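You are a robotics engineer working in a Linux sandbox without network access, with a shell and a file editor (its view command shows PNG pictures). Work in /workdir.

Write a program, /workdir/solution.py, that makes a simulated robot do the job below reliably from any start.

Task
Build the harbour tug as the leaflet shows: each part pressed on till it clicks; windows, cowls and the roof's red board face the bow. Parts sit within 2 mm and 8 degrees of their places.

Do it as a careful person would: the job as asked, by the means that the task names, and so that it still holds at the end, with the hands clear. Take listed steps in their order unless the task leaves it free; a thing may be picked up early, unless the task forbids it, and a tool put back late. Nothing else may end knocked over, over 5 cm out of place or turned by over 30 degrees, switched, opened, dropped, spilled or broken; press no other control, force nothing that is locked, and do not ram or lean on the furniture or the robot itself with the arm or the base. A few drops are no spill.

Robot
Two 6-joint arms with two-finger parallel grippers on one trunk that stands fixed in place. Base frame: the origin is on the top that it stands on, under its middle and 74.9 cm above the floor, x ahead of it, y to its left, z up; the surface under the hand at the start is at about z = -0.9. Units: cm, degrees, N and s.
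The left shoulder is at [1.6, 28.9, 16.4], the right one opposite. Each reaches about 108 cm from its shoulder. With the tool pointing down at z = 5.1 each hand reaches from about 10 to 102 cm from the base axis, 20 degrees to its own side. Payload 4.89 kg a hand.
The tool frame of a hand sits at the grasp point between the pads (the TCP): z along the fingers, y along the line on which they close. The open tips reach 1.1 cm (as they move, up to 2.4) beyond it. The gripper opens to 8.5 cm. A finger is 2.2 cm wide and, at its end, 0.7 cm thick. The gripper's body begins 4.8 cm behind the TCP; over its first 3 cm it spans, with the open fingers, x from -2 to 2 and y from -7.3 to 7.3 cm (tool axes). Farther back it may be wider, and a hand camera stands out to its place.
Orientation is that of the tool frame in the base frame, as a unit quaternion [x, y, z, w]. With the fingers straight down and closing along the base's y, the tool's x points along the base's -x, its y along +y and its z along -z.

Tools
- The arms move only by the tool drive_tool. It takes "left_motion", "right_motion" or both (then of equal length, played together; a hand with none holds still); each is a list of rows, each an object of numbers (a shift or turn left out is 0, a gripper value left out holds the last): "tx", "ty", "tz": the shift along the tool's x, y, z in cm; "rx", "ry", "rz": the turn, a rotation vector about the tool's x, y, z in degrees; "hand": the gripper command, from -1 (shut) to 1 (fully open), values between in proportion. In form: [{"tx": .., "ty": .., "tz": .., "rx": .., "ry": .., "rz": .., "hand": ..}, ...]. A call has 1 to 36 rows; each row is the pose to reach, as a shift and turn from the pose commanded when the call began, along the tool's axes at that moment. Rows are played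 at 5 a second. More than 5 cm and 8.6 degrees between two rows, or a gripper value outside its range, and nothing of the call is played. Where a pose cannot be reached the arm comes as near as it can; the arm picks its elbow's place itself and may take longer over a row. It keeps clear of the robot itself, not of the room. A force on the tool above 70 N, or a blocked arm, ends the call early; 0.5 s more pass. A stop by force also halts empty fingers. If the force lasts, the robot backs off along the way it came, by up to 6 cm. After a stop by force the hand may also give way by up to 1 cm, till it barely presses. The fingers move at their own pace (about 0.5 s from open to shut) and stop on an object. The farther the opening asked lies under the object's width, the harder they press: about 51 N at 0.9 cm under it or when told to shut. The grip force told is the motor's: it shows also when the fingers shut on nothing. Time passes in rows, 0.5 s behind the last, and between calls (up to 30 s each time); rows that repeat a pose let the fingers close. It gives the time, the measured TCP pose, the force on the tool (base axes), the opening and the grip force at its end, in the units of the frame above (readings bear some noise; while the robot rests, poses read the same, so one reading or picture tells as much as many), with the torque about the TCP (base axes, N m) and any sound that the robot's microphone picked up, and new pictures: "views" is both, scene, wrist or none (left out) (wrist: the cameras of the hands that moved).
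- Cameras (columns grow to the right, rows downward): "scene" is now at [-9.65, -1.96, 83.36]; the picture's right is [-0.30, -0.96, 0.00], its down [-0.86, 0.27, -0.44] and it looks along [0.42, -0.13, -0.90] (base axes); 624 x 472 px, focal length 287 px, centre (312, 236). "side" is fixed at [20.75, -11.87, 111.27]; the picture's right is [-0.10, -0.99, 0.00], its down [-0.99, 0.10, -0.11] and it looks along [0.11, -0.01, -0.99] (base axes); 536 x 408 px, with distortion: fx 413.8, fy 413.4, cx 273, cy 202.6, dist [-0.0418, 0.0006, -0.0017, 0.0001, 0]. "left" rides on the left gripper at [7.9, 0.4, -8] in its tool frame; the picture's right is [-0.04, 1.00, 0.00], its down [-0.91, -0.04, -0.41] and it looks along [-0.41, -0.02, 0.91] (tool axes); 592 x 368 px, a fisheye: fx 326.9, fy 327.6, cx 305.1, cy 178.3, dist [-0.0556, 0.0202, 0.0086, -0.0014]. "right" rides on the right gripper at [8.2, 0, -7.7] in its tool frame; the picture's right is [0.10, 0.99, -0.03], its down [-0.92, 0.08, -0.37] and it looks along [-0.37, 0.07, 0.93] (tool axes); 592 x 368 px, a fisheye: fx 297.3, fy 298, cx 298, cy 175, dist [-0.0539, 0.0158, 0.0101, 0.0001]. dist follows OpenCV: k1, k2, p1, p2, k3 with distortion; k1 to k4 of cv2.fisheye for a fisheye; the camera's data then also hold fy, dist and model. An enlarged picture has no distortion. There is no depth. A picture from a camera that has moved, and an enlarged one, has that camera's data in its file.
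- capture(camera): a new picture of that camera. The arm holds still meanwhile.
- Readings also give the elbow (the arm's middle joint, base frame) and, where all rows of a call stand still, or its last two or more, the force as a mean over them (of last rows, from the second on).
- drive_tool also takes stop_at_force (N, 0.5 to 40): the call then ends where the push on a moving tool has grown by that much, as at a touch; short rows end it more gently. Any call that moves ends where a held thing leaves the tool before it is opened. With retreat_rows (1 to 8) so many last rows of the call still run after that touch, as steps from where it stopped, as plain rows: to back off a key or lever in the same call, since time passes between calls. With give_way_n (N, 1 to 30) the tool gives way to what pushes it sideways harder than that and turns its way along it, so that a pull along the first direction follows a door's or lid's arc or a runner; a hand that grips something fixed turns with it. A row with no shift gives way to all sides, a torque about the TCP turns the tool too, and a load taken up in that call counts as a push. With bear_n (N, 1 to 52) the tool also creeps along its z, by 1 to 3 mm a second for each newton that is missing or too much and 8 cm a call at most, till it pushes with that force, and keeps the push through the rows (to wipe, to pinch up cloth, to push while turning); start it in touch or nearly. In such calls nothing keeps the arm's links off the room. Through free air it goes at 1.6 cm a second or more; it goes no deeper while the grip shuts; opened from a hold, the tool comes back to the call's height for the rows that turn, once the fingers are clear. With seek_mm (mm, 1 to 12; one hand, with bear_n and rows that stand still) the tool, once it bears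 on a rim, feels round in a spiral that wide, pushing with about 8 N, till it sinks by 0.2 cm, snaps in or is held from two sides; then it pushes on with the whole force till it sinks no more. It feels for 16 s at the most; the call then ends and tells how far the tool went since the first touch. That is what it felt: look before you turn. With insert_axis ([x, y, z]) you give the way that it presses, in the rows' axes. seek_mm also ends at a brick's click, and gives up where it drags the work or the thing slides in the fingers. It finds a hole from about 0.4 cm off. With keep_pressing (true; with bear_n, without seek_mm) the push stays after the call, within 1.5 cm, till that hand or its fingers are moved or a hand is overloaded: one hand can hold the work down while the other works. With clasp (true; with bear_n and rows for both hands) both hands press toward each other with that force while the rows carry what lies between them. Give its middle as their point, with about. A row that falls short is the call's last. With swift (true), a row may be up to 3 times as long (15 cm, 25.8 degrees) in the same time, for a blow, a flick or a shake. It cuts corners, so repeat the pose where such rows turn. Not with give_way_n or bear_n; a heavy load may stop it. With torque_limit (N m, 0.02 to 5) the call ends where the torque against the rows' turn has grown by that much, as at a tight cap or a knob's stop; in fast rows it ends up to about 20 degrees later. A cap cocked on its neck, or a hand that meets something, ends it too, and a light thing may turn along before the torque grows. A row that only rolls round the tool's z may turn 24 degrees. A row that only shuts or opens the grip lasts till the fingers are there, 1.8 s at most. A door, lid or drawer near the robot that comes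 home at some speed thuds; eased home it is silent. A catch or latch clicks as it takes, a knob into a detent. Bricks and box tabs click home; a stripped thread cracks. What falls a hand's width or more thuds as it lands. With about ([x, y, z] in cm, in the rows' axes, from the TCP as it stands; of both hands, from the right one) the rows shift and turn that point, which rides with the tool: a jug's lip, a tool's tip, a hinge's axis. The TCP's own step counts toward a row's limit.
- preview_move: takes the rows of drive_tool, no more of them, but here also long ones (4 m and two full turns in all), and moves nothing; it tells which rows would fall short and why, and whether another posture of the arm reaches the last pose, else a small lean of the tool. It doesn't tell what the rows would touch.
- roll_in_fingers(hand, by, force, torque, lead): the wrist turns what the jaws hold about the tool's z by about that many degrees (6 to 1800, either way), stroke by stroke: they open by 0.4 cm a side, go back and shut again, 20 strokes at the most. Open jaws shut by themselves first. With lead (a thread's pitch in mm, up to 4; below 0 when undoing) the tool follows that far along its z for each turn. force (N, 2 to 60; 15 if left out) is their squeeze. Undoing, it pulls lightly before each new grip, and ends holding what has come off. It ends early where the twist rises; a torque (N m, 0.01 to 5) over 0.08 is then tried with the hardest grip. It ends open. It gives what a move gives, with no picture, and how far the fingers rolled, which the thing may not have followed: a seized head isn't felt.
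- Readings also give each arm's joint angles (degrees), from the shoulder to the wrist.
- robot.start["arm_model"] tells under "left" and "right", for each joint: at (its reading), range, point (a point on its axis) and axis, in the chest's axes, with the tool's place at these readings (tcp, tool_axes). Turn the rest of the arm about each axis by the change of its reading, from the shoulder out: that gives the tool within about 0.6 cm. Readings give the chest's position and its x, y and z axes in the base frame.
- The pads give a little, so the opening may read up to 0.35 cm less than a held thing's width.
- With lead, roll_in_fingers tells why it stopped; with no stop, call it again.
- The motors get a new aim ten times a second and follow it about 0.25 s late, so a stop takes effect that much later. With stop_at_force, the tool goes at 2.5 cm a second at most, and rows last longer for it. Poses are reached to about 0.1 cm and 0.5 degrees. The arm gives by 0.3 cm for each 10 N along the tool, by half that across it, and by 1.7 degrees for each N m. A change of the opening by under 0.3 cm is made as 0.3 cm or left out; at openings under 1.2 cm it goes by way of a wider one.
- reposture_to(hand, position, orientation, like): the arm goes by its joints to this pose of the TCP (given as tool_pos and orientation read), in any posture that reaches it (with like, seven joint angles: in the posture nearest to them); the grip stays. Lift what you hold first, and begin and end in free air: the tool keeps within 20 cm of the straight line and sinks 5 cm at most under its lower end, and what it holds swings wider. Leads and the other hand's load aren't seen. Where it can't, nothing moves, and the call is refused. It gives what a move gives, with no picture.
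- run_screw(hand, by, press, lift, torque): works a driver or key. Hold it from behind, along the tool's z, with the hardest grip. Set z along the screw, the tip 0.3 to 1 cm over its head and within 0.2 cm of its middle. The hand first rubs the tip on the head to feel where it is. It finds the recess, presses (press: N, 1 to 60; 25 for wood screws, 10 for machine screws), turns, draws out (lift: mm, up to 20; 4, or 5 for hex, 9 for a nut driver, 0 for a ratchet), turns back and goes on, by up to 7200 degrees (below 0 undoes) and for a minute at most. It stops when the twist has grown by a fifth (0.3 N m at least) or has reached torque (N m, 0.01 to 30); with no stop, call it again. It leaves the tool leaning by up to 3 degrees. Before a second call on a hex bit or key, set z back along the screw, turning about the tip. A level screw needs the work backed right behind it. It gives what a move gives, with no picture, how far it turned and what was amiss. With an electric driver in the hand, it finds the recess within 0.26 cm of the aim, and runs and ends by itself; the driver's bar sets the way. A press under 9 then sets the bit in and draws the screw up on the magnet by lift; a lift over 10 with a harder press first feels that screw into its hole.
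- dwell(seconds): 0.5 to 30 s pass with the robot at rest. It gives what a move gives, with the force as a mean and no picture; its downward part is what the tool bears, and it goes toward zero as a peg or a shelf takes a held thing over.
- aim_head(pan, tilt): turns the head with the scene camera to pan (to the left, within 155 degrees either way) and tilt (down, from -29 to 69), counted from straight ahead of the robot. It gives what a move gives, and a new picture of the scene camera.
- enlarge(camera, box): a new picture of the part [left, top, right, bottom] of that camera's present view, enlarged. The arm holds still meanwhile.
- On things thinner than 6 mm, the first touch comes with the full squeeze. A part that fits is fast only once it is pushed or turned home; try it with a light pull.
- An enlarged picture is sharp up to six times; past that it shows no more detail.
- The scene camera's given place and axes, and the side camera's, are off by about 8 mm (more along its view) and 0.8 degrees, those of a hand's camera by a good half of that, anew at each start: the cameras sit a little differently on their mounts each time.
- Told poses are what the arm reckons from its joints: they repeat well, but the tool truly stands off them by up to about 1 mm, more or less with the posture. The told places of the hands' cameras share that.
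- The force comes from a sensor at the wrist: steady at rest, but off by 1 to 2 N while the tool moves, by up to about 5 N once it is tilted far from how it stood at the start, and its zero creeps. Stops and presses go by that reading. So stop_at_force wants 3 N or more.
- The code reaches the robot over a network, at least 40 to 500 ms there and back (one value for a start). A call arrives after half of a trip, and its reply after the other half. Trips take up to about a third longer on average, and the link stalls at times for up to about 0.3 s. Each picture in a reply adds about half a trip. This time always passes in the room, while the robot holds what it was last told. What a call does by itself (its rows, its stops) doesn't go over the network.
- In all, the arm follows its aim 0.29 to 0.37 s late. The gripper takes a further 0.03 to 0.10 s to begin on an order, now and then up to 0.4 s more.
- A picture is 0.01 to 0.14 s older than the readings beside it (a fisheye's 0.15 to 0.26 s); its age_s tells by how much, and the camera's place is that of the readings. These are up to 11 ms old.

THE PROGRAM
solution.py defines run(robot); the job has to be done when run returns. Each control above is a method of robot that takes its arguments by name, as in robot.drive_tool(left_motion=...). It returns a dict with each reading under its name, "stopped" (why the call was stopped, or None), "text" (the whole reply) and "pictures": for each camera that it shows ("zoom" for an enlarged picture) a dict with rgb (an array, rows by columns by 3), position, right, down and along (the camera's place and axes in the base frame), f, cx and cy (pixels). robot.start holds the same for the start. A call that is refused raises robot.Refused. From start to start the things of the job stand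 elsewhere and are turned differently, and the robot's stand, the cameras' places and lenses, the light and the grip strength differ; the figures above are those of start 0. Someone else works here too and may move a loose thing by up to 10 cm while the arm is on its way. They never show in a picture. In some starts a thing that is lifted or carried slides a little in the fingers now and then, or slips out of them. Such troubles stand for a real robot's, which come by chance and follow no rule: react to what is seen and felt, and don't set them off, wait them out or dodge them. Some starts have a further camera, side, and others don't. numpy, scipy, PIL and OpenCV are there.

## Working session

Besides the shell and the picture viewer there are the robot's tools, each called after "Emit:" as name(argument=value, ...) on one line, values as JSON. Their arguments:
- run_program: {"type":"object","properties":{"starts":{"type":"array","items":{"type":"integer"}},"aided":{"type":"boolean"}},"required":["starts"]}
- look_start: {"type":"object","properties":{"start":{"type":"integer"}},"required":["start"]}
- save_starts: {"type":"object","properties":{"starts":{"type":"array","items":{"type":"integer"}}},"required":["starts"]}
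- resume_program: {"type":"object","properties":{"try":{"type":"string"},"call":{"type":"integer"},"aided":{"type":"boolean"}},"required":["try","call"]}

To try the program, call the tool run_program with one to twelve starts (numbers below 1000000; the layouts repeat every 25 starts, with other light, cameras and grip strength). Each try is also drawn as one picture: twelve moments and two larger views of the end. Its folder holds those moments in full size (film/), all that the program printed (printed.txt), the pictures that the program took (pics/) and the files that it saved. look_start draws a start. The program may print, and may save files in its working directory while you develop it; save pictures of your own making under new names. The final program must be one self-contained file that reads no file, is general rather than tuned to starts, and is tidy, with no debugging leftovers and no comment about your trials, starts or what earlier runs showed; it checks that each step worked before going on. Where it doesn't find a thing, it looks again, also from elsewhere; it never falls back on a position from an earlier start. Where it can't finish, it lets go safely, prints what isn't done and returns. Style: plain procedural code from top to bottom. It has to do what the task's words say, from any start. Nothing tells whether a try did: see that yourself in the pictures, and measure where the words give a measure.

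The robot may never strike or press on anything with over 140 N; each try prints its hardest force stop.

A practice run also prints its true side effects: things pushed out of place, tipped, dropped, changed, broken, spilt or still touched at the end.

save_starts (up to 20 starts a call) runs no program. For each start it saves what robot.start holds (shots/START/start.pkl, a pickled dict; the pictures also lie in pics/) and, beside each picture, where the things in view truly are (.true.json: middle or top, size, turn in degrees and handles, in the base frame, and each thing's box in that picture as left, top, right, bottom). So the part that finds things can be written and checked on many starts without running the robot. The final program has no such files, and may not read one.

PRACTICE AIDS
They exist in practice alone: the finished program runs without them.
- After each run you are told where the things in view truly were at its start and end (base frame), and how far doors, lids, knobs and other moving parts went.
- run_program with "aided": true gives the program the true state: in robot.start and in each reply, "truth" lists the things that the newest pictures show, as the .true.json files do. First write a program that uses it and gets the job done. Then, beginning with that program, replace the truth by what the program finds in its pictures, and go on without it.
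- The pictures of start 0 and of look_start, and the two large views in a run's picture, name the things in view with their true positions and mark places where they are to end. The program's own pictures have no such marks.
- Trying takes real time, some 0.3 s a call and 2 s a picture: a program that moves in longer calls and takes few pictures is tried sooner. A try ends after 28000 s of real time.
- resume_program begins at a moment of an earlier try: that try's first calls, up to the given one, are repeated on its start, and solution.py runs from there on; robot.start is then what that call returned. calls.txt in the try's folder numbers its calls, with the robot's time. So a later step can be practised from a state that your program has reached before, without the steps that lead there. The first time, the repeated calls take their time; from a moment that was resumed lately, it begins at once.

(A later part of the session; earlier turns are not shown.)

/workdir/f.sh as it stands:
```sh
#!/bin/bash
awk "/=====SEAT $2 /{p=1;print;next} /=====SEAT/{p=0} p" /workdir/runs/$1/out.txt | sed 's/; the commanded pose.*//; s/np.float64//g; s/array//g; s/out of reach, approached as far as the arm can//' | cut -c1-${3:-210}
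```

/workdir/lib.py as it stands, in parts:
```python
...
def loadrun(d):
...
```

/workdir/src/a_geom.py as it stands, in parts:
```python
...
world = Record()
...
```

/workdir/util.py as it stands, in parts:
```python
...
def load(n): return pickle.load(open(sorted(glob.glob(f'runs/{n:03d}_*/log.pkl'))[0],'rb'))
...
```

Emit:
run_program(starts=[104,105,108,109,110,112,114,115])

```text
start 104: the program ran to its end; ended at 1796 s after 858 calls; force stops 0; side effects: none; picture: runs/026_start104/film.png
truly, at the start (base frame, cm): deckhouse middle [40.7, 10.2, 1.8], turned 77.0 degrees; towing winch middle [39.4, -5.9, 1.6], turned 165.0 degrees; engine hatch middle [37.0, 29.4, 1.0], turned -139.0 degrees; lifeboat middle [18.9, 47.1, 1.2], turned 58.0 degrees; anchor windlass middle [28.5, -26.0, 1.0], turned 54.0 degrees; wheelhouse middle [45.9, -18.5, 1.8], turned 87.0 degrees; signal mast middle [26.9, 45.1, 0.6], turned 31.0 degrees; roof beacon middle [21.3, -30.9, 0.8], turned -56.0 degrees; smokestack middle [16.6, 53.5, 0.7], turned 159.0 degrees; smokestack crown middle [19.2, 41.4, 0.7], turned -179.0 degrees; bollard middle [25.8, 33.5, 0.8], turned -175.0 degrees; bollard middle [48.7, 44.7, -0.1], turned -1.0 degrees; bollard middle [16.0, -29.3, -0.1], turned 0.0 degrees; life raft middle [16.2, 25.9, -0.1], turned -115.0 degrees; life raft middle [16.9, 5.1, -0.1], turned 127.0 degrees; cowl ventilator middle [18.5, 33.2, 0.7], turned -101.0 degrees
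truly, at the end (base frame, cm): deckhouse middle [27.3, 5.7, 5.9], turned -88.0 degrees; towing winch middle [27.0, 15.7, 5.7], turned 92.0 degrees; engine hatch middle [26.8, 20.1, 5.1], turned 92.0 degrees; lifeboat middle [26.8, 20.1, 6.6], turned 92.0 degrees; anchor windlass middle [27.7, -4.5, 5.4], turned -88.0 degrees; wheelhouse middle [27.5, 1.2, 8.6], turned -88.0 degrees; wheelhouse roof middle [27.5, 1.2, 10.5], turned -88.0 degrees; signal mast middle [27.4, 2.6, 14.8], turned -88.0 degrees; roof beacon middle [27.5, -0.3, 11.9], turned 35.0 degrees; smokestack middle [27.3, 6.8, 9.2], turned -110.0 degrees; smokestack crown middle [27.3, 6.8, 11.5], turned -145.0 degrees; bollard middle [28.6, 24.1, 5.3], turned 11.0 degrees; bollard middle [24.9, 23.9, 5.3], turned 170.0 degrees; bollard middle [27.8, -8.0, 5.3], turned -110.0 degrees; life raft middle [22.8, 9.9, 5.4], turned -88.0 degrees; life raft middle [31.6, 10.2, 5.4], turned 92.0 degrees
Trying again: the bollard is no longer where it was.
Trying again: the cowl slipped out of the fingers.
The tug is built.

start 105: the program ran to its end; ended at 1860 s after 826 calls; force stops 0; side effects: none; picture: runs/026_start105/film.png
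truly, at the start (base frame, cm): deckhouse middle [41.0, 6.3, 2.3], turned 78.0 degrees; towing winch middle [38.2, -8.5, 2.2], turned -74.0 degrees; engine hatch middle [28.9, 29.3, 1.6], turned 15.0 degrees; lifeboat middle [21.5, 44.8, 1.8], turned -59.0 degrees; anchor windlass middle [14.4, -30.8, 0.7], turned 80.0 degrees; wheelhouse middle [32.1, -41.5, 1.4], turned 176.0 degrees; wheelhouse roof middle [19.0, -24.6, 1.5], turned 45.0 degrees; signal mast middle [46.2, 40.9, 1.1], turned -32.0 degrees; roof beacon middle [41.0, -39.9, 0.5], turned 0.0 degrees; smokestack middle [35.7, 49.1, 1.2], turned 44.0 degrees; smokestack crown middle [36.3, 36.1, 1.3], turned -65.0 degrees; bollard middle [21.8, 38.1, 1.4], turned 136.0 degrees; bollard middle [38.2, 50.1, 0.5], turned 35.0 degrees; bollard middle [23.6, -43.2, 0.5], turned 164.0 degrees; life raft middle [19.7, 39.7, 1.4], turned -27.0 degrees; life raft middle [34.4, -20.3, 1.4], turned -124.0 degrees
truly, at the end (base frame, cm): deckhouse middle [26.8, 3.2, 6.3], turned -91.0 degrees; towing winch middle [27.0, 12.9, 6.1], turned 89.0 degrees; engine hatch middle [27.0, 17.2, 5.6], turned 89.0 degrees; lifeboat middle [27.0, 17.2, 7.0], turned -91.0 degrees; anchor windlass middle [26.6, -6.7, 5.9], turned 89.0 degrees; wheelhouse middle [26.7, -1.2, 8.9], turned -91.0 degrees; wheelhouse roof middle [26.7, -1.2, 10.8], turned -91.0 degrees; signal mast middle [26.7, 0.2, 15.0], turned -91.0 degrees; roof beacon middle [26.6, -2.6, 12.1], turned -92.0 degrees; smokestack middle [26.8, 4.3, 9.5], turned 129.0 degrees; smokestack crown middle [26.8, 4.3, 11.7], turned -147.0 degrees; bollard middle [28.9, 20.9, 5.8], turned 163.0 degrees; bollard middle [26.5, -10.1, 5.8], turned 180.0 degrees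; bollard middle [25.3, 21.0, 5.8], turned 178.0 degrees; life raft middle [22.6, 7.5, 5.8], turned -91.0 degrees; life raft middle [31.1, 7.3, 5.8], turned 89.0 degrees
Trying again: the bollard slipped out of the fingers.
Trying again: the winch is no longer where it was.
The tug is built.

start 108: the program ran to its end; ended at 1884 s after 840 calls; force stops 0; side effects: none; picture: runs/026_start108/film.png
truly, at the start (base frame, cm): deckhouse middle [41.8, 1.6, 2.3], turned 88.0 degrees; towing winch middle [40.2, 42.3, 2.2], turned 128.0 degrees; engine hatch middle [39.3, -11.7, 1.6], turned 6.0 degrees; lifeboat middle [23.7, 31.5, 1.8], turned 105.0 degrees; anchor windlass middle [42.8, -28.5, 1.6], turned -156.0 degrees; wheelhouse middle [19.2, -31.2, 2.3], turned 75.0 degrees; wheelhouse roof middle [25.7, -30.1, 1.5], turned 89.0 degrees; signal mast middle [28.6, 44.2, 1.0], turned 44.0 degrees; roof beacon middle [31.0, -41.9, 0.5], turned -109.0 degrees; smokestack middle [37.6, 50.5, 1.2], turned 137.0 degrees; smokestack crown middle [18.1, 38.1, 1.3], turned 70.0 degrees; bollard middle [19.0, 42.9, 1.4], turned -52.0 degrees; bollard middle [43.4, 47.8, 0.5], turned 180.0 degrees; bollard middle [46.2, -37.1, 1.4], turned -58.0 degrees; life raft middle [40.8, 12.4, 1.4], turned 124.0 degrees; life raft middle [26.6, -44.7, 0.5], turned -5.0 degrees
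truly, at the end (base frame, cm): deckhouse middle [27.1, 0.1, 6.6], turned -89.0 degrees; towing winch middle [26.8, 10.3, 6.4], turned -89.0 degrees; engine hatch middle [26.7, 14.8, 5.8], turned 91.0 degrees; lifeboat middle [26.7, 14.8, 7.3], turned 91.0 degrees; anchor windlass middle [27.3, -10.2, 6.1], turned 91.0 degrees; wheelhouse middle [27.2, -4.5, 9.4], turned -89.0 degrees; wheelhouse roof middle [27.2, -4.5, 11.4], turned -89.0 degrees; signal mast middle [27.1, -3.0, 15.8], turned -89.0 degrees; roof beacon middle [27.2, -5.9, 12.8], turned -48.0 degrees; smokestack middle [27.0, 1.3, 10.0], turned -108.0 degrees; smokestack crown middle [27.0, 1.3, 12.4], turned 72.0 degrees; bollard middle [28.5, 18.8, 6.0], turned 161.0 degrees; bollard middle [24.8, 18.8, 6.0], turned -167.0 degrees; bollard middle [27.4, -13.8, 6.0], turned -122.0 degrees; life raft middle [31.4, 4.7, 6.0], turned 91.0 degrees; life raft middle [22.5, 4.5, 6.0], turned 91.0 degrees
Trying again: the cowl is no longer where it was.
Trying again: the cowl slipped out of the fingers.
Trying again: the roof has not clicked home.
Trying again: the roof has not clicked home.
The tug is built.

start 109: the program ran to its end; ended at 1634 s after 781 calls; force stops 0; side effects: none; picture: runs/026_start109/film.png
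truly, at the start (base frame, cm): deckhouse middle [42.4, -12.5, 1.8], turned 79.0 degrees; towing winch middle [41.7, 4.2, 1.7], turned 81.0 degrees; engine hatch middle [43.4, -25.7, 1.1], turned 164.0 degrees; lifeboat middle [35.7, 27.1, 1.3], turned -93.0 degrees; anchor windlass middle [36.2, -40.2, 1.1], turned -40.0 degrees; wheelhouse middle [47.2, -58.5, 1.5], turned -20.0 degrees; wheelhouse roof middle [50.5, -41.0, 0.6], turned -20.0 degrees; signal mast middle [50.5, 27.5, -0.2], turned 103.0 degrees; roof beacon middle [16.8, -16.5, 0.0], turned 128.0 degrees; smokestack middle [42.2, 0.1, 1.6], turned 45.0 degrees; smokestack crown middle [5.2, 24.6, -0.1], turned 45.0 degrees; bollard middle [20.5, 30.6, 0.0], turned 98.0 degrees; bollard middle [50.4, 18.8, 0.0], turned 31.0 degrees; bollard middle [22.0, -59.4, 0.0], turned 52.0 degrees; life raft middle [26.7, 25.2, 0.9], turned -140.0 degrees; life raft middle [20.7, -41.3, 0.9], turned 115.0 degrees
truly, at the end (base frame, cm): deckhouse middle [27.6, -16.0, 6.1], turned -91.0 degrees; towing winch middle [27.7, -5.8, 5.9], turned -91.0 degrees; engine hatch middle [27.8, -1.4, 5.3], turned 89.0 degrees; lifeboat middle [27.8, -1.4, 6.8], turned 89.0 degrees; anchor windlass middle [27.5, -26.3, 5.6], turned 90.0 degrees; wheelhouse middle [27.6, -20.5, 8.9], turned -91.0 degrees; wheelhouse roof middle [27.6, -20.5, 10.8], turned -91.0 degrees; signal mast middle [27.6, -19.1, 15.2], turned 90.0 degrees; roof beacon middle [27.6, -22.0, 12.2], turned -32.0 degrees; smokestack middle [27.6, -14.8, 9.5], turned -173.0 degrees; smokestack crown middle [27.6, -14.8, 11.8], turned -129.0 degrees; bollard middle [25.9, 2.6, 5.5], turned 164.0 degrees; bollard middle [29.7, 2.6, 5.5], turned -46.0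 degrees; bollard middle [27.5, -29.9, 5.5], turned 166.0 degrees; life raft middle [23.2, -11.5, 5.5], turned -91.0 degrees; life raft middle [32.1, -11.6, 5.5], turned 89.0 degrees
Trying again: the beacon has not clicked home.
Trying again: the beacon has not clicked home.
The tug is built.

start 110: the program ran to its end; ended at 1518 s after 732 calls; force stops 0; side effects: none; picture: runs/026_start110/film.png
truly, at the start (base frame, cm): deckhouse middle [45.6, 4.0, 2.1], turned 75.0 degrees; towing winch middle [36.4, 29.6, 2.0], turned 145.0 degrees; engine hatch middle [44.9, -8.4, 1.4], turned 117.0 degrees; lifeboat middle [47.6, 16.3, 1.6], turned 109.0 degrees; anchor windlass middle [49.5, -28.6, 0.5], turned 59.0 degrees; wheelhouse middle [38.4, -48.2, 1.3], turned 9.0 degrees; wheelhouse roof middle [20.3, -35.9, 1.2], turned -165.0 degrees; signal mast middle [37.4, 44.7, 0.8], turned 84.0 degrees; roof beacon middle [32.3, -40.0, 0.3], turned -153.0 degrees; smokestack middle [49.0, 50.4, 1.1], turned -17.0 degrees; smokestack crown middle [57.4, 27.2, 0.2], turned 87.0 degrees; bollard middle [49.4, 46.0, 0.3], turned 72.0 degrees; bollard middle [43.5, 26.0, 1.2], turned 164.0 degrees; bollard middle [40.3, -24.8, 1.2], turned -146.0 degrees; life raft middle [20.0, 8.3, 0.3], turned -93.0 degrees; life raft middle [28.3, -27.9, 1.2], turned -33.0 degrees
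truly, at the end (base frame, cm): deckhouse middle [30.6, 2.7, 6.2], turned -97.0 degrees; towing winch middle [31.8, 12.7, 6.1], turned 83.0 degrees; engine hatch middle [32.3, 17.1, 5.5], turned -97.0 degrees; lifeboat middle [32.3, 17.1, 7.0], turned -97.0 degrees; anchor windlass middle [29.4, -7.5, 5.8], turned 84.0 degrees; wheelhouse middle [30.1, -1.8, 9.0], turned -97.0 degrees; wheelhouse roof middle [30.1, -1.8, 10.9], turned -97.0 degrees; signal mast middle [30.3, -0.3, 15.3], turned 84.0 degrees; roof beacon middle [29.9, -3.3, 12.3], turned -62.0 degrees; smokestack middle [30.7, 3.9, 9.6], turned -76.0 degrees; smokestack crown middle [30.7, 3.9, 11.9], turned -96.0 degrees; bollard middle [34.6, 20.8, 5.7], turned 164.0 degrees; bollard middle [29.0, -11.0, 5.7], turned -16.0 degrees; bollard middle [30.9, 21.3, 5.7], turned 163.0 degrees; life raft middle [35.5, 6.6, 5.7], turned 83.0 degrees; life raft middle [26.7, 7.6, 5.7], turned -97.0 degrees
The tug is built.

start 112: the program ran to its end; ended at 1891 s after 748 calls; force stops 0; side effects: none; picture: runs/026_start112/film.png
truly, at the start (base frame, cm): deckhouse middle [42.7, 1.0, 1.8], turned -79.0 degrees; towing winch middle [48.4, 30.7, 1.6], turned 95.0 degrees; engine hatch middle [41.6, -15.0, 1.0], turned -58.0 degrees; lifeboat middle [28.4, 23.9, 1.2], turned 39.0 degrees; anchor windlass middle [17.2, -21.0, 0.2], turned -13.0 degrees; wheelhouse middle [23.7, -36.2, 1.8], turned -82.0 degrees; wheelhouse roof middle [23.0, -42.7, 0.9], turned -11.0 degrees; signal mast middle [25.6, 48.2, -0.3], turned 86.0 degrees; roof beacon middle [48.5, -25.5, 0.8], turned 100.0 degrees; smokestack middle [17.1, 33.7, 0.7], turned 133.0 degrees; smokestack crown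 middle [47.7, 46.9, -0.1], turned -12.0 degrees; bollard middle [28.4, 34.2, 0.8], turned -40.0 degrees; bollard middle [31.3, 30.0, 0.8], turned 9.0 degrees; bollard middle [42.6, -40.8, 0.8], turned -95.0 degrees; life raft middle [44.4, 23.6, 0.8], turned 53.0 degrees; life raft middle [32.7, -37.0, 0.8], turned 149.0 degrees
truly, at the end (base frame, cm): deckhouse middle [29.2, -2.0, 5.8], turned -90.0 degrees; towing winch middle [29.2, 8.0, 5.7], turned 90.0 degrees; engine hatch middle [29.2, 12.3, 5.1], turned 90.0 degrees; lifeboat middle [29.2, 12.3, 6.6], turned -90.0 degrees; anchor windlass middle [29.3, -12.0, 5.4], turned 90.0 degrees; wheelhouse middle [29.2, -6.4, 8.5], turned -90.0 degrees; wheelhouse roof middle [29.2, -6.4, 10.4], turned -90.0 degrees; signal mast middle [29.2, -5.0, 14.7], turned 90.0 degrees; roof beacon middle [29.2, -7.9, 11.8], turned -24.0 degrees; smokestack middle [29.2, -0.8, 9.1], turned -19.0 degrees; smokestack crown middle [29.2, -0.8, 11.4], turned 36.0 degrees; bollard middle [31.0, 16.2, 5.3], turned 158.0 degrees; bollard middle [27.3, 16.2, 5.3], turned 97.0 degrees; bollard middle [29.3, -15.5, 5.3], turned -111.0 degrees; life raft middle [33.5, 2.4, 5.3], turned 91.0 degrees; life raft middle [24.8, 2.3, 5.3], turned -90.0 degrees
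Trying again: the life raft is no longer where it was.
Trying again: the roof has not clicked home.
Trying again: the roof has not clicked home.
The tug is built.

start 114: the program ran to its end; ended at 358 s after 137 calls; force stops 0; side effects: none; picture: runs/026_start114/film.png
truly, at the start (base frame, cm): deckhouse middle [46.6, 1.6, 1.9], turned 102.0 degrees; towing winch middle [47.8, -10.8, 1.7], turned -30.0 degrees; engine hatch middle [35.3, 37.6, 1.2], turned -102.0 degrees; lifeboat middle [29.9, 47.5, 1.1], turned 179.0 degrees; anchor windlass middle [43.0, -24.5, 1.1], turned 151.0 degrees; wheelhouse middle [50.6, -35.9, 1.9], turned -148.0 degrees; wheelhouse roof middle [23.9, -24.0, 0.8], turned 31.0 degrees; signal mast middle [49.4, 37.8, 0.4], turned -25.0 degrees; roof beacon middle [42.9, -43.6, 0.0], turned 116.0 degrees; smokestack middle [44.0, 43.2, 1.7], turned 166.0 degrees; smokestack crown middle [17.7, 50.0, 0.0], turned -96.0 degrees; bollard middle [18.4, 33.9, 0.1], turned -174.0 degrees; bollard middle [47.7, 26.8, 0.9], turned -29.0 degrees; bollard middle [41.1, -30.6, 0.9], turned 29.0 degrees; life raft middle [23.2, 35.4, 1.0], turned -98.0 degrees; life raft middle [47.5, -28.1, 1.0], turned 160.0 degrees
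truly, at the end (base frame, cm): deckhouse middle [46.6, 1.6, 1.9], turned 102.0 degrees; towing winch middle [47.8, -10.8, 1.7], turned -30.0 degrees; engine hatch middle [35.3, 37.6, 1.2], turned -102.0 degrees; lifeboat middle [29.9, 47.5, 1.1], turned 179.0 degrees; anchor windlass middle [43.0, -24.5, 1.1], turned 151.0 degrees; wheelhouse middle [50.6, -35.9, 1.9], turned -148.0 degrees; wheelhouse roof middle [23.9, -24.0, 0.8], turned 31.0 degrees; signal mast middle [49.4, 37.8, 0.4], turned -25.0 degrees; roof beacon middle [42.9, -43.6, 0.0], turned 116.0 degrees; smokestack middle [44.0, 43.2, 1.7], turned 166.0 degrees; smokestack crown middle [17.7, 50.0, 0.0], turned -96.0 degrees; bollard middle [18.4, 33.9, 0.1], turned -174.0 degrees; bollard middle [31.6, 19.2, 5.4], turned -179.0 degrees; bollard middle [41.1, -30.6, 0.9], turned 29.0 degrees; life raft middle [23.2, 35.4, 1.0], turned -98.0 degrees; life raft middle [47.5, -28.1, 1.0], turned 160.0 degrees
solution.py:486: RuntimeWarning: invalid value encountered in divide
  axes = boxes[:, :3, :3] / half[:, None]
Trying again: there is no way to grasp the bollard.
Trying again: there is no way to grasp the bollard.
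Trying again: there is no way to grasp the bollard.
Not finished: there is no way to grasp the bollard. Not fitted: bollard, bollard, life raft, life raft, windlass, hatch, winch, lifeboat, deckhouse, cowl, cowl, red light, green light, wheelhouse, smokestack, roof, crown, mast, beacon.

start 115: the program ran to its end; ended at 1854 s after 869 calls; force stops 0; side effects: none; picture: runs/026_start115/film.png
truly, at the start (base frame, cm): deckhouse middle [41.8, -2.3, 1.7], turned -82.0 degrees; towing winch middle [43.5, 14.4, 1.5], turned 147.0 degrees; engine hatch middle [42.5, -16.9, 0.9], turned 69.0 degrees; lifeboat middle [43.9, 22.3, 1.1], turned -135.0 degrees; anchor windlass middle [33.6, -28.0, 0.9], turned 117.0 degrees; wheelhouse middle [46.4, -28.1, 1.7], turned -4.0 degrees; wheelhouse roof middle [26.2, -30.5, 0.8], turned -133.0 degrees; signal mast middle [37.2, 39.1, 0.3], turned 40.0 degrees; roof beacon middle [41.9, -32.3, 0.7], turned 175.0 degrees; smokestack middle [52.9, 34.8, 0.6], turned -144.0 degrees; smokestack crown middle [46.4, 36.4, 0.4], turned -83.0 degrees; bollard middle [39.3, 16.5, 0.7], turned -93.0 degrees; bollard middle [46.8, 42.0, -0.1], turned -67.0 degrees; bollard middle [41.7, -21.1, 0.7], turned -130.0 degrees; life raft middle [19.2, 40.4, -0.1], turned -164.0 degrees; life raft middle [15.5, -24.9, -0.1], turned -70.0 degrees
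truly, at the end (base frame, cm): deckhouse middle [27.6, -4.9, 6.0], turned -87.0 degrees; towing winch middle [27.2, 5.3, 5.7], turned 93.0 degrees; engine hatch middle [27.0, 9.7, 5.1], turned -87.0 degrees; lifeboat middle [27.0, 9.7, 6.6], turned 92.0 degrees; anchor windlass middle [28.1, -15.2, 5.4], turned 93.0 degrees; wheelhouse middle [27.8, -9.5, 8.7], turned -87.0 degrees; wheelhouse roof middle [27.8, -9.5, 10.7], turned -87.0 degrees; signal mast middle [27.8, -8.0, 15.1], turned 93.0 degrees; roof beacon middle [27.9, -10.9, 12.1], turned -50.0 degrees; smokestack middle [27.6, -3.7, 9.4], turned 142.0 degrees; smokestack crown middle [27.6, -3.7, 11.7], turned 103.0 degrees; bollard middle [24.9, 13.6, 5.3], turned 173.0 degrees; bollard middle [28.7, 13.8, 5.3], turned -36.0 degrees; bollard middle [28.3, -18.8, 5.3], turned -69.0 degrees; life raft middle [23.0, -0.7, 5.3], turned -87.0 degrees; life raft middle [31.9, -0.3, 5.3], turned 93.0 degrees
Trying again: the bollard slipped out of the fingers.
Trying again: the life raft slipped out of the fingers.
Trying again: the red light slipped out of the fingers.
Trying again: the beacon has not clicked home.
Trying again: the beacon has not clicked home.
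The tug is built.
```

```bash
cd /workdir && export OMP_NUM_THREADS=1 && python sm.py -t runs/026_* | cut -c1-700; grep -c PREVIEW runs/026_*/out.txt; grep -h PREVIEW runs/026_*/out.txt | cut -c1-200 | head; python - <<'EOF'
import pickle,numpy as np
from lib import *
V=loadrun('runs/026_start114')
for k,b in world.room.items(): print(k,len(b),norm(b[:,:3,:3],axis=1).min(0))
print(np.c_[world.room['clutter'][:,:3,3],norm(world.room['clutter'][:,:3,:3],axis=1)])
EOF
```

```text
runs/026_start104
 0 bollard #78: [none] [D l 30/30 c3.1] !!pick_up the bollard is no longer where it was [l 48/37v c0.7] h13 |P 9@3 -1@12* -1@3
 11 cowl #516: [none] [D l 0/0 c0.0] [l 38/52 c1.8] {#543 travel<aim_at<fill  stopped in row 5 (left hand): the held thing left the tool; the commanded pose is now the measured one} !!drive the cowl slipped out of the fingers [l 46/44v c1.9] h43 h12(-3,1) |P 17@4 2@13* 4@6
runs/026_start105
 1 bollard #110: [none] [D l 20/30 c7.4] [l 56/29v c1.4] {#137 travel<aim_at<fill  stopped in row 4 (left hand): the held thing left the tool; the commanded pose is now the measured one} !!drive the bollard slipped out of the fingers [r 49/37v c1.9] h10 |P 15@5 14@13 12@24 3@32* 4@5
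 2 bollard #170: [none] [D l 52/52 c5.3] [l 33/52 c1.9] h27 |P TRACK [0.02 0.02] 0.02 |P 8@5 7@14 5@23 -7@31* -6@5
 7 winch #373: [r 0/0 c-2.6] !!pick_up the winch is no longer where it was [r 0/0 c-2.7] h23 |P 19@3 17@14 6@21* 7@5
runs/026_start108
 10 cowl #443: [none] [D l 6/6 c3.7] !!pick_up the cowl is no longer where it was [l 53/37v c2.1] {#466 travel<aim_at<fill  heard: thud stopped in row 14 (left hand): the held thing left the tool; the commanded pose is now the measured one}*: thud stopped in ro !!drive the cowl slipped out of the fingers [none] [D l 4/4 c2.6] [l 59/29v c1.2] h16 |P 17@3 10@15 0@22* 2@5
 16 roof #661: [r 13/15 c-0.6] h14 |P 16@4 14@13 13@24 11@31 2@42* 2@50 4@7 |P 1@4 0@14 0@24 0@31 -1@42 -1@50 1@7 [r 1/0 c-2.2] !!pick_up the roof holds on its peg |P 12@6 13@4
runs/026_start109
 19 beacon #689: [none] [D r 0/0 c5.7] [r 14/75 c2.1] h22 |P 15@3 13@13 11@24 -1@32* -2@40 -2@51 0@7 |P 3@3 2@14 1@24 1@32 0@43 0@50 2@6 [r 0/0 c-0.6] !!pick_up the beacon holds on its peg |P 12@5 12@5
runs/026_start110
runs/026_start112
 3 life raft #178: [l 35/52v c0.1] !!pick_up the life raft is no longer where it was [l 38/52 c0.3] h67 h19(7,1) |P 18@3 16@13 11@23 1@31* 5@4
 16 roof #583: [r 21/22v c-0.3] h7 |P 10@5 8@15 7@23 8@33 -5@41* -6@51 -4@5 |P -2@4 -2@15 -3@23 -3@33 -4@41 -4@51 -3@4 [r 0/0 c-2.3] !!pick_up the roof holds on its peg |P 11@5 11@3
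runs/026_start114
 1 bollard #102: [none] [D none] [D none] PARK [D none] [D none] PARK !!relay there is no way to grasp the bollard [none] [D none] [D none] PARK [D none] [D none] PARK !!relay there is no way to grasp the bollard [none] [D none] [D none] PARK [D none] [D none] PARK !!relay there is no way to grasp the bollard [none] [D none] [D none] PARK [D none] [D none] PARK
runs/026_start115
 2 bollard #147: [none] [D r 2/3 c0.5] [r 49/37v c0.7] {#173 travel<aim_at<fill  stopped in row 20 (right hand): the held thing left the tool; the commanded pose is now the measured one} !!drive the bollard slipped out of the fingers [r 18/67 c3.2] h19 |P 12@3 10@14 0@20* 1@3
 3 life raft #201: [none] [D r 23/22 c0.6] [r 60/29v c0.3] {#230 slide<pick_up<fill  stopped in row 8 (right hand): the held thing left the tool; the commanded pose is now the measured one} !!drive the life raft slipped out of the fingers [none] [D r 15/15 c0.6] [r 44/44 c0.9] h53 h65 h20(8,1) |P 16@3 13@12 8@22 -2@32* 3@6
 12 red light #581: [none] [D r 47/37 c4.9] {#593 approach<lay_down<relay  heard: thud stopped in row 3 (right hand): the held thing left the tool; the commanded pose is now the measured one}*: thud stopped in ro !!drive the red light slipped out of the fingers [r 43/45v c1.8] h65 h51 h18(-5,12) |P 15@3 11@13 -2@21* 1@3
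 19 beacon #796: [r 61/29v c2.2] h16 |P 14@5 12@15 11@23 1@31* -1@42*: pop -1@49* 1@6 |P 3@3 2@13 1@24 1@32 0@42 0@49 2@6 [r 0/0 c-0.6] !!pick_up the beacon holds on its peg |P 14@3 14@3
runs/026_start104/out.txt:0
runs/026_start105/out.txt:0
runs/026_start108/out.txt:0
runs/026_start109/out.txt:0
runs/026_start110/out.txt:0
runs/026_start112/out.txt:0
runs/026_start114/out.txt:0
runs/026_start115/out.txt:0
bench 6 [8.25 2.   1.5 ]
clutter 9 [0. 1. 2.]
leaflet 3 [13.342 21.5    1.2  ]
board 1 [14.5  44.    0.45]
[[21.361 55.148  1.297  0.     1.     2.   ]
 [28.721 55.913  1.297  2.     1.     2.   ]
 [24.138 57.447  1.297  7.8    1.     2.   ]
 [23.633 59.406  1.297  8.3    1.     2.   ]
 [22.63  61.312  1.297  8.3    1.     2.   ]
 [22.125 63.27   1.297  8.4    1.     2.   ]
 [21.421 65.208  1.297  8.3    1.     2.   ]
 [19.921 67.063  1.297  6.8    1.     2.   ]
 [17.625 68.835  1.297  3.1    1.     2.   ]]
```

```bash
cd /workdir && python sm.py runs/026_start108 runs/026_start112 | grep -E "^ (14|15|17|18|19) "; ./f.sh 026_start108 16 | sed -n '/PRESSGOAL/,$p' | grep -v "^photo" | cut -c1-170;  ./f.sh 026_start115 19 | sed -n '/PRESSGOAL/,$p' | grep -v "^photo" | cut -c1-170 | grep -v travel
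```

```text
 14 wheelhouse #595: [r 22/22 c0.2] h48 h13 |P 15@4 13@13 11@24 2@31* 4@4
 15 smokestack #633: [l 37/52v c0.3] h9 |P 13@3 10@14 -2@23* 2@3
 17 crown #731: [l 37/37v c1.1] h21 |P 23@3 19@15 5@22* 9@6
 18 mast #765: [l 59/37v c1.3] h21 |P 25@5 14@13 0@23* 12@5
 19 beacon #791: [none] [D r 10/0 c3.2] [r 60/30v c1.9] h20 |P 24@6 13@13 3@24* 13@6
 14 wheelhouse #502: [r 30/30 c-1.5] h8 |P 10@4 8@14 6@24 -3@33* -1@6
 15 smokestack #530: [none] [D l 44/22 c1.7] [l 44/44v c-0.7] h51 h52 h5(2,-17) |P 18@3 16@13 15@23 4@30* 6@5
 17 crown #655: [l 1/0 c-1.1] h25 |P 30@5 26@14 4@19* 6@5
 18 mast #681: [l 25/67 c3.2] h55 h28(-1,-5) |P 19@4 17@16 14@24 2@31* 8@6
 19 beacon #719: [r 12/75 c2.1] h16 |P 10@4 -1@12* 0@5
PRESSGOAL [27.18 -4.51 13.86]
   fit sight_boat boat sup 0.73 d [-0.01  0.01  0.04] r [-0. -0. -0.]
 #685 1551.6 approach<press_home<fill r 18 [27.17, -4.46, 14.03] F [-0.2, 0.0, -0.8] w 0.0 stopped in row 14 (right hand): FORCE
 #686 1553.1 bear_down<press_home<fill r 3 [27.18, -4.45, 14.02] F [-1.5, -0.8, 4.2] w 0.0
 #687 1554.6 bear_down<press_home<fill r 3 [27.15, -4.46, 14.0] F [0.3, -0.3, 13.9] w 0.0
 #688 1556.1 bear_down<press_home<fill r 3 [27.16, -4.46, 13.99] F [-1.2, -2.2, 24.4] w 0.0
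 #689 1557.5 bear_down<press_home<fill r 3 [27.18, -4.47, 13.97] F [-1.3, -0.6, 31.6] w 0.0
 #690 1559.0 bear_down<press_home<fill r 3 [27.17, -4.49, 13.88] F [-2.7, -3.0, 42.4] w 0.0 heard: snap, pop
 #691 1560.5 bear_down<press_home<fill r 3 [27.17, -4.48, 13.88] F [-3.9, -4.1, 50.4] w 0.0
 #692 1562.0 bear_down<press_home<fill r 3 [27.18, -4.47, 13.9] F [-1.2, -1.3, 7.4] w 0.0
 #693 1564.1 slide<press_home<fill r 6 [27.13, -4.52, 18.05] F [-0.2, 0.4, -1.4] w 0.0
 #694 1566.0 travel<look<inspect r 5 [27.1, -4.3, 24.94] F [-0.8, -0.1, -1.3] w 8.48
 #696 1569.4 travel<look<inspect r 10 [36.41, -4.73, 21.3] F [-0.2, -0.4, -2.2] w 8.48
INSPECT roof [27.2  -4.6  11.36] -> [('roof', ([27.17, -4.51, 11.2 ]), (0.76), 0.32)]
 #698 1573.1 travel<hover_to_press<press_home r 9 [27.16, -4.52, 16.81] F [0.0, 0.1, -1.0] w 0.0
PRESSGOAL [27.18 -4.51 13.86]
   fit sight_boat boat sup 0.74 d [0.02 0.02 0.03] r [-0.  0. -0.]
 #700 1577.4 approach<press_home<fill r 18 [27.19, -4.48, 13.88] F [-0.2, 0.3, -0.7] w 0.0 stopped in row 15 (right hand): FORCE
 #701 1578.9 bear_down<press_home<fill r 3 [27.19, -4.48, 13.87] F [-1.4, -0.8, 4.5] w 0.0
 #702 1580.3 bear_down<press_home<fill r 3 [27.19, -4.49, 13.86] F [-2.1, 0.0, 14.2] w 0.0
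 #703 1581.8 bear_down<press_home<fill r 3 [27.19, -4.49, 13.86] F [-4.1, -1.5, 24.6] w 0.0
 #704 1583.3 bear_down<press_home<fill r 3 [27.18, -4.49, 13.86] F [-1.7, -1.4, 31.9] w 0.0
 #705 1584.8 bear_down<press_home<fill r 3 [27.18, -4.49, 13.85] F [-3.4, -3.0, 42.1] w 0.0
 #706 1586.3 bear_down<press_home<fill r 3 [27.18, -4.49, 13.85] F [-5.2, -4.7, 50.2] w 0.0
 #707 1587.8 bear_down<press_home<fill r 3 [27.2, -4.47, 13.87] F [-1.8, -1.7, 7.1] w 0.0
 #708 1589.8 slide<press_home<fill r 6 [27.16, -4.52, 18.13] F [-0.6, 0.1, -1.6] w 0.0
 #709 1591.8 travel<look<inspect r 5 [26.97, -4.27, 24.78] F [-0.4, 0.1, -1.2] w 8.52
 #711 1595.2 travel<look<inspect r 10 [36.47, -4.7, 21.06] F [-0.6, -0.1, -2.1] w 8.52
INSPECT roof [27.17 -4.51 11.2 ] -> [('roof', ([27.17, -4.53, 11.18]), (0.81), 0.28)]
PLAN fit roof [27.17 -4.53 11.18] up [0.02 0.   1.  ] r 1/0 c-2.2 play 1.2 slant 0.0 w 5.16 from [27.17 -4.47 13.06] to [27.18 -4.5  13.06]
 #713 1601.1 travel<pick_up<fill r 19 [27.13, -4.38, 17.58] F [-0.2, -0.1, -1.3] w 6.32
   fit pick_up part sup 0.75 d [-0.01  0.04 -0.02] r [ 1.4  0.  -0.1]
 #715 1605.9 approach<pick_up<fill r 17 [27.21, -4.5, 13.05] F [-0.6, 0.0, -1.3] w 6.32
 #716 1607.4 pick_up<fill r 2 [27.2, -4.51, 13.07] F [-0.4, -0.1, -0.8] w 5.16
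 #717 1609.1 slide<<genexpr><pick_up r 14 [27.18, -4.49, 13.18] F [-0.5, -0.5, 0.2] w 5.16 stopped in row 5 (right hand): FORCE
 #718 1610.9 slide<<genexpr><pick_up r 12 [27.16, -4.5, 13.2] F [-0.4, -0.4, -3.3] w 5.16 stopped in row 5 (right hand): FORCE
 #719 1612.4 slide<pick_up<fill r 3 [27.17, -4.5, 13.17] F [-0.5, -0.3, 0.9] w 5.16
 #720 1613.7 let_go<pick_up<fill r 1 [27.2, -4.5, 13.09] F [-0.8, 0.0, -1.2] w 5.72
 #721 1615.6 slide<let_go<pick_up r 5 [27.18, -4.52, 14.94] F [-0.6, 0.1, -1.4] w 5.76
!! TROUBLE pick_up the roof holds on its peg
 #722 1617.5 travel<look<inspect r 5 [26.87, -4.63, 24.8] F [-0.5, -0.3, -1.7] w 8.52
 #724 1620.9 travel<look<inspect r 10 [26.62, 4.58, 21.3] F [0.0, -0.4, -0.9] w 8.52
INSPECT roof [27.17 -4.47 11.26] -> [('roof', ([27.16, -4.5 , 11.35]), (0.81), 0.28)]
 #726 1625.1 travel<hover_to_press<press_home r 12 [27.16, -4.47, 16.82] F [-0.5, 0.1, -1.1] w 0.0
PRESSGOAL [27.18 -4.51 13.86]
   fit sight_boat boat sup 0.70 d [-0.05 -0.02  0.05] r [-0.  -0.   0.1]
 #728 1629.4 approach<press_home<fill r 18 [27.24, -4.53, 14.01] F [-0.4, 0.1, -0.1] w 0.0 stopped in row 15 (right hand): FORCE
 #729 1630.9 bear_down<press_home<fill r 3 [27.24, -4.57, 13.98] F [-0.6, 0.6, 6.2] w 0.0
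 #730 1632.4 bear_down<press_home<fill r 3 [27.24, -4.56, 13.99] F [-1.5, -0.5, 4.6] w 0.0
 #731 1634.5 slide<press_home<fill r 6 [27.13, -4.46, 18.21] F [-0.2, 0.0, -1.6] w 0.0
PRESSGOAL [ 27.86 -10.96  15.46]
   fit sight_boat boat sup 0.71 d [ 0.06 -0.01 -0.01] r [ 0. -0. -0.]
 #819 1764.9 approach<press_home<fill r 18 [27.87, -10.94, 15.62] F [-1.7, 0.2, 1.0] w 0.0 stopped in row 15 (right hand): FORCE
 #820 1766.3 bear_down<press_home<fill r 3 [27.86, -10.99, 15.6] F [-1.5, 1.2, 5.4] w 0.0
 #821 1767.6 bear_down<press_home<fill r 3 [27.85, -10.92, 15.58] F [-2.0, -1.2, 15.8] w 0.0
 #822 1769.0 bear_down<press_home<fill r 3 [27.89, -10.94, 15.57] F [-2.9, 0.1, 23.9] w 0.0
 #823 1770.3 bear_down<press_home<fill r 3 [27.87, -10.96, 15.47] F [-2.4, -1.6, 31.9] w 0.0 heard: snap, pop
 #824 1771.7 bear_down<press_home<fill r 3 [27.87, -10.95, 15.45] F [-4.2, -2.7, 42.8] w 0.0 heard: pop
 #825 1773.0 bear_down<press_home<fill r 3 [27.88, -10.97, 15.45] F [-5.6, -0.7, 49.9] w 0.0 heard: snap
 #826 1774.4 bear_down<press_home<fill r 3 [27.9, -10.94, 15.47] F [-2.3, -0.3, 6.7] w 0.0
 #827 1776.3 slide<press_home<fill r 6 [27.77, -10.97, 19.76] F [-1.5, 0.2, -0.8] w 0.0
INSPECT beacon [ 27.89 -10.98  12.1 ] -> [('beacon', ([ 27.89, -10.97,  11.94]), (0.9), 0.3)]
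PRESSGOAL [ 27.86 -10.96  15.46]
   fit sight_boat boat sup 0.72 d [ 0.06 -0.02 -0.05] r [ 0. -0. -0.]
 #834 1790.3 approach<press_home<fill r 18 [27.91, -10.98, 15.49] F [-2.1, -0.3, 1.3] w 0.0 stopped in row 16 (right hand): FORCE
 #835 1791.7 bear_down<press_home<fill r 3 [27.91, -10.98, 15.49] F [-2.5, -0.4, 3.5] w 0.0
 #836 1793.1 bear_down<press_home<fill r 3 [27.9, -10.97, 15.48] F [-1.9, -1.9, 13.8] w 0.0
 #837 1794.4 bear_down<press_home<fill r 3 [27.9, -10.99, 15.47] F [-3.6, -0.3, 24.2] w 0.0
 #838 1795.8 bear_down<press_home<fill r 3 [27.91, -10.99, 15.47] F [-4.8, -1.4, 32.2] w 0.0
 #839 1797.1 bear_down<press_home<fill r 3 [27.9, -10.98, 15.46] F [-3.7, -2.6, 42.2] w 0.0
 #840 1798.4 bear_down<press_home<fill r 3 [27.9, -10.98, 15.46] F [-5.4, -4.3, 49.9] w 0.0
 #841 1799.8 bear_down<press_home<fill r 3 [27.92, -10.97, 15.48] F [-2.5, -0.2, 6.6] w 0.0
 #842 1801.8 slide<press_home<fill r 6 [27.82, -10.99, 19.7] F [-1.3, 0.2, 0.0] w 0.0
INSPECT beacon [ 27.89 -10.97  11.94] -> [('beacon', ([ 27.92, -10.98,  11.93]), (0.9), 0.3)]
PLAN fit beacon [ 27.92 -10.98  11.93] up [-0.  0.  1.] r 0/0 c-0.6 play 1.2 slant 0.0 w 1.42 from [ 27.95 -11.56  13.51] to [ 27.8  -11.53  13.47]
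   fit pick_up part sup 0.87 d [ 0.01 -0.04  0.04] r [ 0.   0.1 -0.2]
 #849 1816.7 approach<pick_up<fill r 17 [27.99, -11.51, 13.55] F [-1.9, 0.9, 0.5] w 2.65
 #850 1818.1 pick_up<fill r 2 [27.98, -11.52, 13.55] F [-2.4, 0.1, 0.5] w 1.4
 #851 1819.5 slide<<genexpr><pick_up r 14 [27.96, -11.54, 13.66] F [-2.0, -0.2, 2.3] w 1.4 stopped in row 4 (right hand): FORCE
 #852 1821.0 slide<<genexpr><pick_up r 13 [27.99, -11.54, 13.67] F [-2.8, 0.4, -0.8] w 1.4 stopped in row 4 (right hand): FORCE
 #853 1822.3 slide<pick_up<fill r 3 [27.98, -11.56, 13.66] F [-3.0, 1.2, 3.3] w 1.4
 #854 1823.4 let_go<pick_up<fill r 1 [27.97, -11.66, 13.55] F [-1.4, 0.7, 0.5] w 1.99
 #855 1825.4 slide<let_go<pick_up r 6 [28.01, -11.51, 16.4] F [-2.0, 0.1, -0.6] w 1.99
!! TROUBLE pick_up the beacon holds on its peg
INSPECT beacon [ 27.95 -11.06  12.08] -> [('beacon', ([ 27.92, -11.  ,  12.  ]), (0.88), 0.28)]
PRESSGOAL [ 27.86 -10.96  15.46]
   fit sight_boat boat sup 0.74 d [0.09 0.01 0.04] r [ 0.  -0.   0.1]
 #862 1839.0 approach<press_home<fill r 18 [27.89, -10.92, 15.61] F [-1.2, 0.1, 1.3] w 0.0 stopped in row 14 (right hand): FORCE
 #863 1840.3 bear_down<press_home<fill r 3 [27.9, -10.92, 15.6] F [-2.0, -0.4, 3.2] w 0.0
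 #864 1841.7 bear_down<press_home<fill r 3 [27.84, -10.91, 15.6] F [-1.0, -0.1, 3.5] w 0.0
 #865 1843.6 slide<press_home<fill r 6 [27.85, -10.99, 19.84] F [-1.6, 0.6, -0.2] w 0.0
END cpu 165
```

```bash
cd /workdir && for f in runs/0{18,19,2}*/out.txt; do awk -v f=$(basename $(dirname $f)) '/=====SEAT/{s=$2" "$3} /heard.*pop/{print f,s,$0}' $f; done | cut -c1-190; python - <<'EOF'
import json,glob
f=glob.glob('/workdir/shots/8/pics/*.true.json')[0]; d=json.load(open(f)); print(d.keys()); print(d['things'][:2])
EOF
```

```text
019_start0 19 beacon  #691 1813.0 bear_down<set_on_peg<fill r 3 [33.56, -18.5, 12.8] F [0.3, -0.1, 2.9] w 1.35 the right tool went since the first touch: [0.08, 0.01, 0.04] heard: pop stoppe
022_start102 19 beacon  #1580 4001.8 bear_down<press_home<fill r 3 [25.56, -4.43, 15.97] F [-2.4, -3.2, 30.6] w 0.0 heard: snap, pop
022_start102 19 beacon  #1581 4003.2 bear_down<press_home<fill r 3 [25.56, -4.42, 15.96] F [-4.1, -4.6, 41.1] w 0.0 heard: pop
024_start100 17 crown  #719 1447.3 let_go<fill l 1 [31.4, -10.95, 13.62] F [-0.2, -1.0, -0.2] w 3.72 heard: pop
024_start100 18 mast  #755 1526.2 bear_down<press_home<fill l 3 [31.36, -15.2, 21.1] F [-1.0, -1.4, 32.2] w 0.0 heard: snap, pop
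024_start100 18 mast  #757 1528.8 bear_down<press_home<fill l 3 [31.37, -15.17, 21.13] F [-1.1, -1.5, 6.5] w 0.0 heard: pop
026_start108 16 roof  #690 1559.0 bear_down<press_home<fill r 3 [27.17, -4.49, 13.88] F [-2.7, -3.0, 42.4] w 0.0 heard: snap, pop
026_start109 19 beacon  #734 1544.3 bear_down<press_home<fill r 3 [27.47, -22.11, 15.59] F [-0.4, -0.8, 32.1] w 0.0 heard: pop, snap
026_start112 16 roof  #613 1553.5 bear_down<press_home<fill r 3 [29.11, -6.44, 13.01] F [-4.4, -0.3, 41.2] w 0.0 heard: snap, pop
026_start115 19 beacon  #823 1770.3 bear_down<press_home<fill r 3 [27.87, -10.96, 15.47] F [-2.4, -1.6, 31.9] w 0.0 heard: snap, pop
026_start115 19 beacon  #824 1771.7 bear_down<press_home<fill r 3 [27.87, -10.95, 15.45] F [-4.2, -2.7, 42.8] w 0.0 heard: pop
dict_keys(['time_s', 'things'])
[{'name': 'deckhouse', 'centre': [41.8, 1.6, 2.3], 'size': [14.9, 9.9, 3.4], 'yaw': 88.0, 'tilt': 0, 'foot_top_z': [0.6, 4.0], 'box': [221, 148, 288, 206]}, {'name': 'towing winch', 'centre': [40.2, 42.3, 2.2], 'size': [2.8, 4.6, 3.1], 'yaw': 128.0, 'tilt': 0, 'foot_top_z': [0.6, 3.7], 'box': [101, 272, 127, 289]}]
```

```bash
cd /workdir && python sm.py runs/02[46]_* runs/020_start{38,41} runs/021_start107 | grep -E "^(runs| (9|12|13|14|16|18|19) )" | sed -E 's/#[0-9]+:.*h[0-9]+(\([-0-9,]*\))? \|P/ /' | awk '/^runs/{printf "\n%s",$0;next}{printf " ;%s",substr($0,1,75)}' | sed -E 's/ +/ /g; s/deckhouse|red light|green light|wheelhouse//g'
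```

```text
runs/024_start100 ; 9  13@3 11@14 1@22* 3@3 ; 12  15@2 9@15 1@21* 4@6 ; 13  17@3 13@13 1@22* 3@6 ; 14  16@3 13@15 2@22* 3@3 ; 16 roof 16@5 14@15 6@21* 7@5 ; 18 mast 13@4 10@14 6@24 -7@32* -8@40* -4@6*: pop |P 4@2 1@15 0@22 -2@32 ; 19 beacon 24@5 15@13 3@22* 12@7
runs/024_start101 ; 9  9@3 7@15 6@23 5@33 -4@41* -2@5
runs/024_start103 ; 9  15@4 13@15 12@25 1@30* 2@4 ; 12  17@4 12@14 0@23* 3@5 ; 13  18@4 16@14 4@23* 6@5 ; 14  15@5 14@14 13@25 11@32 1@41* 3@5 ; 16 roof 15@5 13@14 5@23* 7@5 ; 18 mast 16@4 12@14 0@22* 4@5 ; 19 beacon 18@5 7@12* 8@2
runs/024_start106 ; 9  11@5 10@15 9@23 -2@31* -1@5 ; 12  11@3 7@14 -4@23* -1@5 ; 13  13@3 -2@12* 1@3 ; 14  12@5 11@13 -1@22* 1@3 ; 16 roof 11@4 8@13 -1@21* 1@3 ; 18 mast 11@2 6@14 -6@23* -2@5 ; 19 beacon 13@3 9@13 -1@24* 1@3
runs/026_start104 ; 9  11@5 10@15 9@23 -3@31* -3@5 ; 12  11@3 6@15 -3@22* 0@6 ; 13  13@3 7@15 1@23* 4@6 ; 14  12@3 10@12 -1@22* 0@4 ; 16 roof 13@5 12@15 10@25 -1@29* 0@5 ; 18 mast 12@3 8@12 -3@21* 1@6 ; 19 beacon 14@3 10@14 0@22* 2@5
runs/026_start105 ; 9  10@3 8@13 7@23 2@33 -4@41* -2@5 ; 12  16@3 13@15 0@23* 2@4 ; 13  12@3 8@13 -2@21* 1@4 ; 14  11@3 9@13 1@21* 2@4 ; 16 roof 16@3 13@15 1@23* 2@5 ; 18 mast 10@2 7@13 3@23 -8@32* -3@5 ; 19 beacon 14@3 12@15 10@22 1@30* 3@5
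runs/026_start108 ; 9  12@5 10@14 7@21 -2@33* -1@5 ; 12  13@4 12@13 4@22* 5@5 ; 13  14@4 9@13 -2@21* 1@4 ; 14  15@4 13@13 11@24 2@31* 4@4 ; 16 roof 16@4 14@13 13@24 11@31 2@42* 2@50 4@7 |P 1@4 0@14 0@24 0@31 -1@4 ; 18 mast 25@5 14@13 0@23* 12@5 ; 19 beacon 24@6 13@13 3@24* 13@6
runs/026_start109 ; 9  13@3 11@14 -1@22* 0@2 ; 12  15@3 11@12 0@21* 3@4 ; 13  15@5 11@15 1@22* 3@6 ; 14  14@3 12@13 10@24 1@30* 2@6 ; 16 roof 17@3 14@13 3@22* 5@5 ; 18 mast 14@3 9@13 6@23 -1@31* 3@5 ; 19 beacon 15@3 13@13 11@24 -1@32* -2@40 -2@51 0@7 |P 3@3 2@14 1@24 1@32 
runs/026_start110 ; 9  11@5 9@14 3@22 -3@32* -2@5 ; 12  13@4 8@13 -1@24* 1@5 ; 13  12@3 7@15 -2@21* 2@4 ; 14  13@5 12@14 10@24 -2@32* 0@5 ; 16 roof 13@5 12@14 10@24 -1@31* 1@4 ; 18 mast 14@4 10@13 7@23 -4@30* 0@6 ; 19 beacon 15@5 12@14 2@22* 4@6
runs/026_start112 ; 9  13@3 11@13 3@21* 4@3 ; 12  11@4 7@14 3@22 -6@32* -2@6 ; 13  7@5 6@15 -7@21* -4@5 ; 14  10@4 8@14 6@24 -3@33* -1@6 ; 16 roof 10@5 8@15 7@23 8@33 -5@41* -6@51 -4@5 |P -2@4 -2@15 -3@23 -3@33 ; 18 mast 19@4 17@16 14@24 2@31* 8@6 ; 19 beacon 10@4 -1@12* 0@5
runs/026_start114
runs/026_start115 ; 9  12@3 10@16 0@22* 1@3 ; 12  15@3 11@13 -2@21* 1@3 ; 13  10@4 8@15 6@23 -3@32* -1@6 ; 14  14@3 11@15 1@23* 2@5 ; 16 roof 16@5 14@16 13@23 0@31* 2@5 ; 18 mast 13@4 -2@14* 0@3 ; 19 beacon 14@5 12@15 11@23 1@31* -1@42*: pop -1@49* 1@6 |P 3@3 2@13 1@24
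runs/020_start38 ; 9  14@3 12@17 9@27 0@38* 1@3 ; 12  11@5 3@15 -4@26* 0@4 ; 13  15@5 9@14 0@25* 5@4 ; 14  17@5 15@16 4@25* 6@2 ; 16 roof 18@4 16@15 5@27* 6@5 ; 18 mast 12@4 6@15 -4@24* -1@6 ; 19 beacon 17@4 14@14 5@26* 7@5
runs/020_start41 ; 9  13@5 11@15 10@25 1@37* 2@5 ; 12  14@5 1@13* 2@3 ; 13  14@4 10@15 -2@24* 2@3 ; 14  14@5 12@15 11@26 1@36* 3@5 ; 16 roof 13@4 11@15 9@26 -1@37* 2@3 ; 18 mast 11@3 7@14 -5@24* 0@5 ; 19 beacon 14@4 4@13* 5@2
runs/021_start107 ; 9  12@3 10@13 9@21 7@32 0@39* 2@5 ; 12  14@5 9@16 7@24 -5@32* -1@6 ; 13  11@3 7@13 -3@22* -1@6 ; 14  13@3 11@13 10@24 8@32 -3@40* -1@5 ; 16 roof 13@3 12@13 10@24 9@31 -2@39* 0@5 ; 18 mast 12@4 7@13 -1@22* 3@4 ; 19 beacon 14@3 11@16 9@23 0@32* 3@6
```

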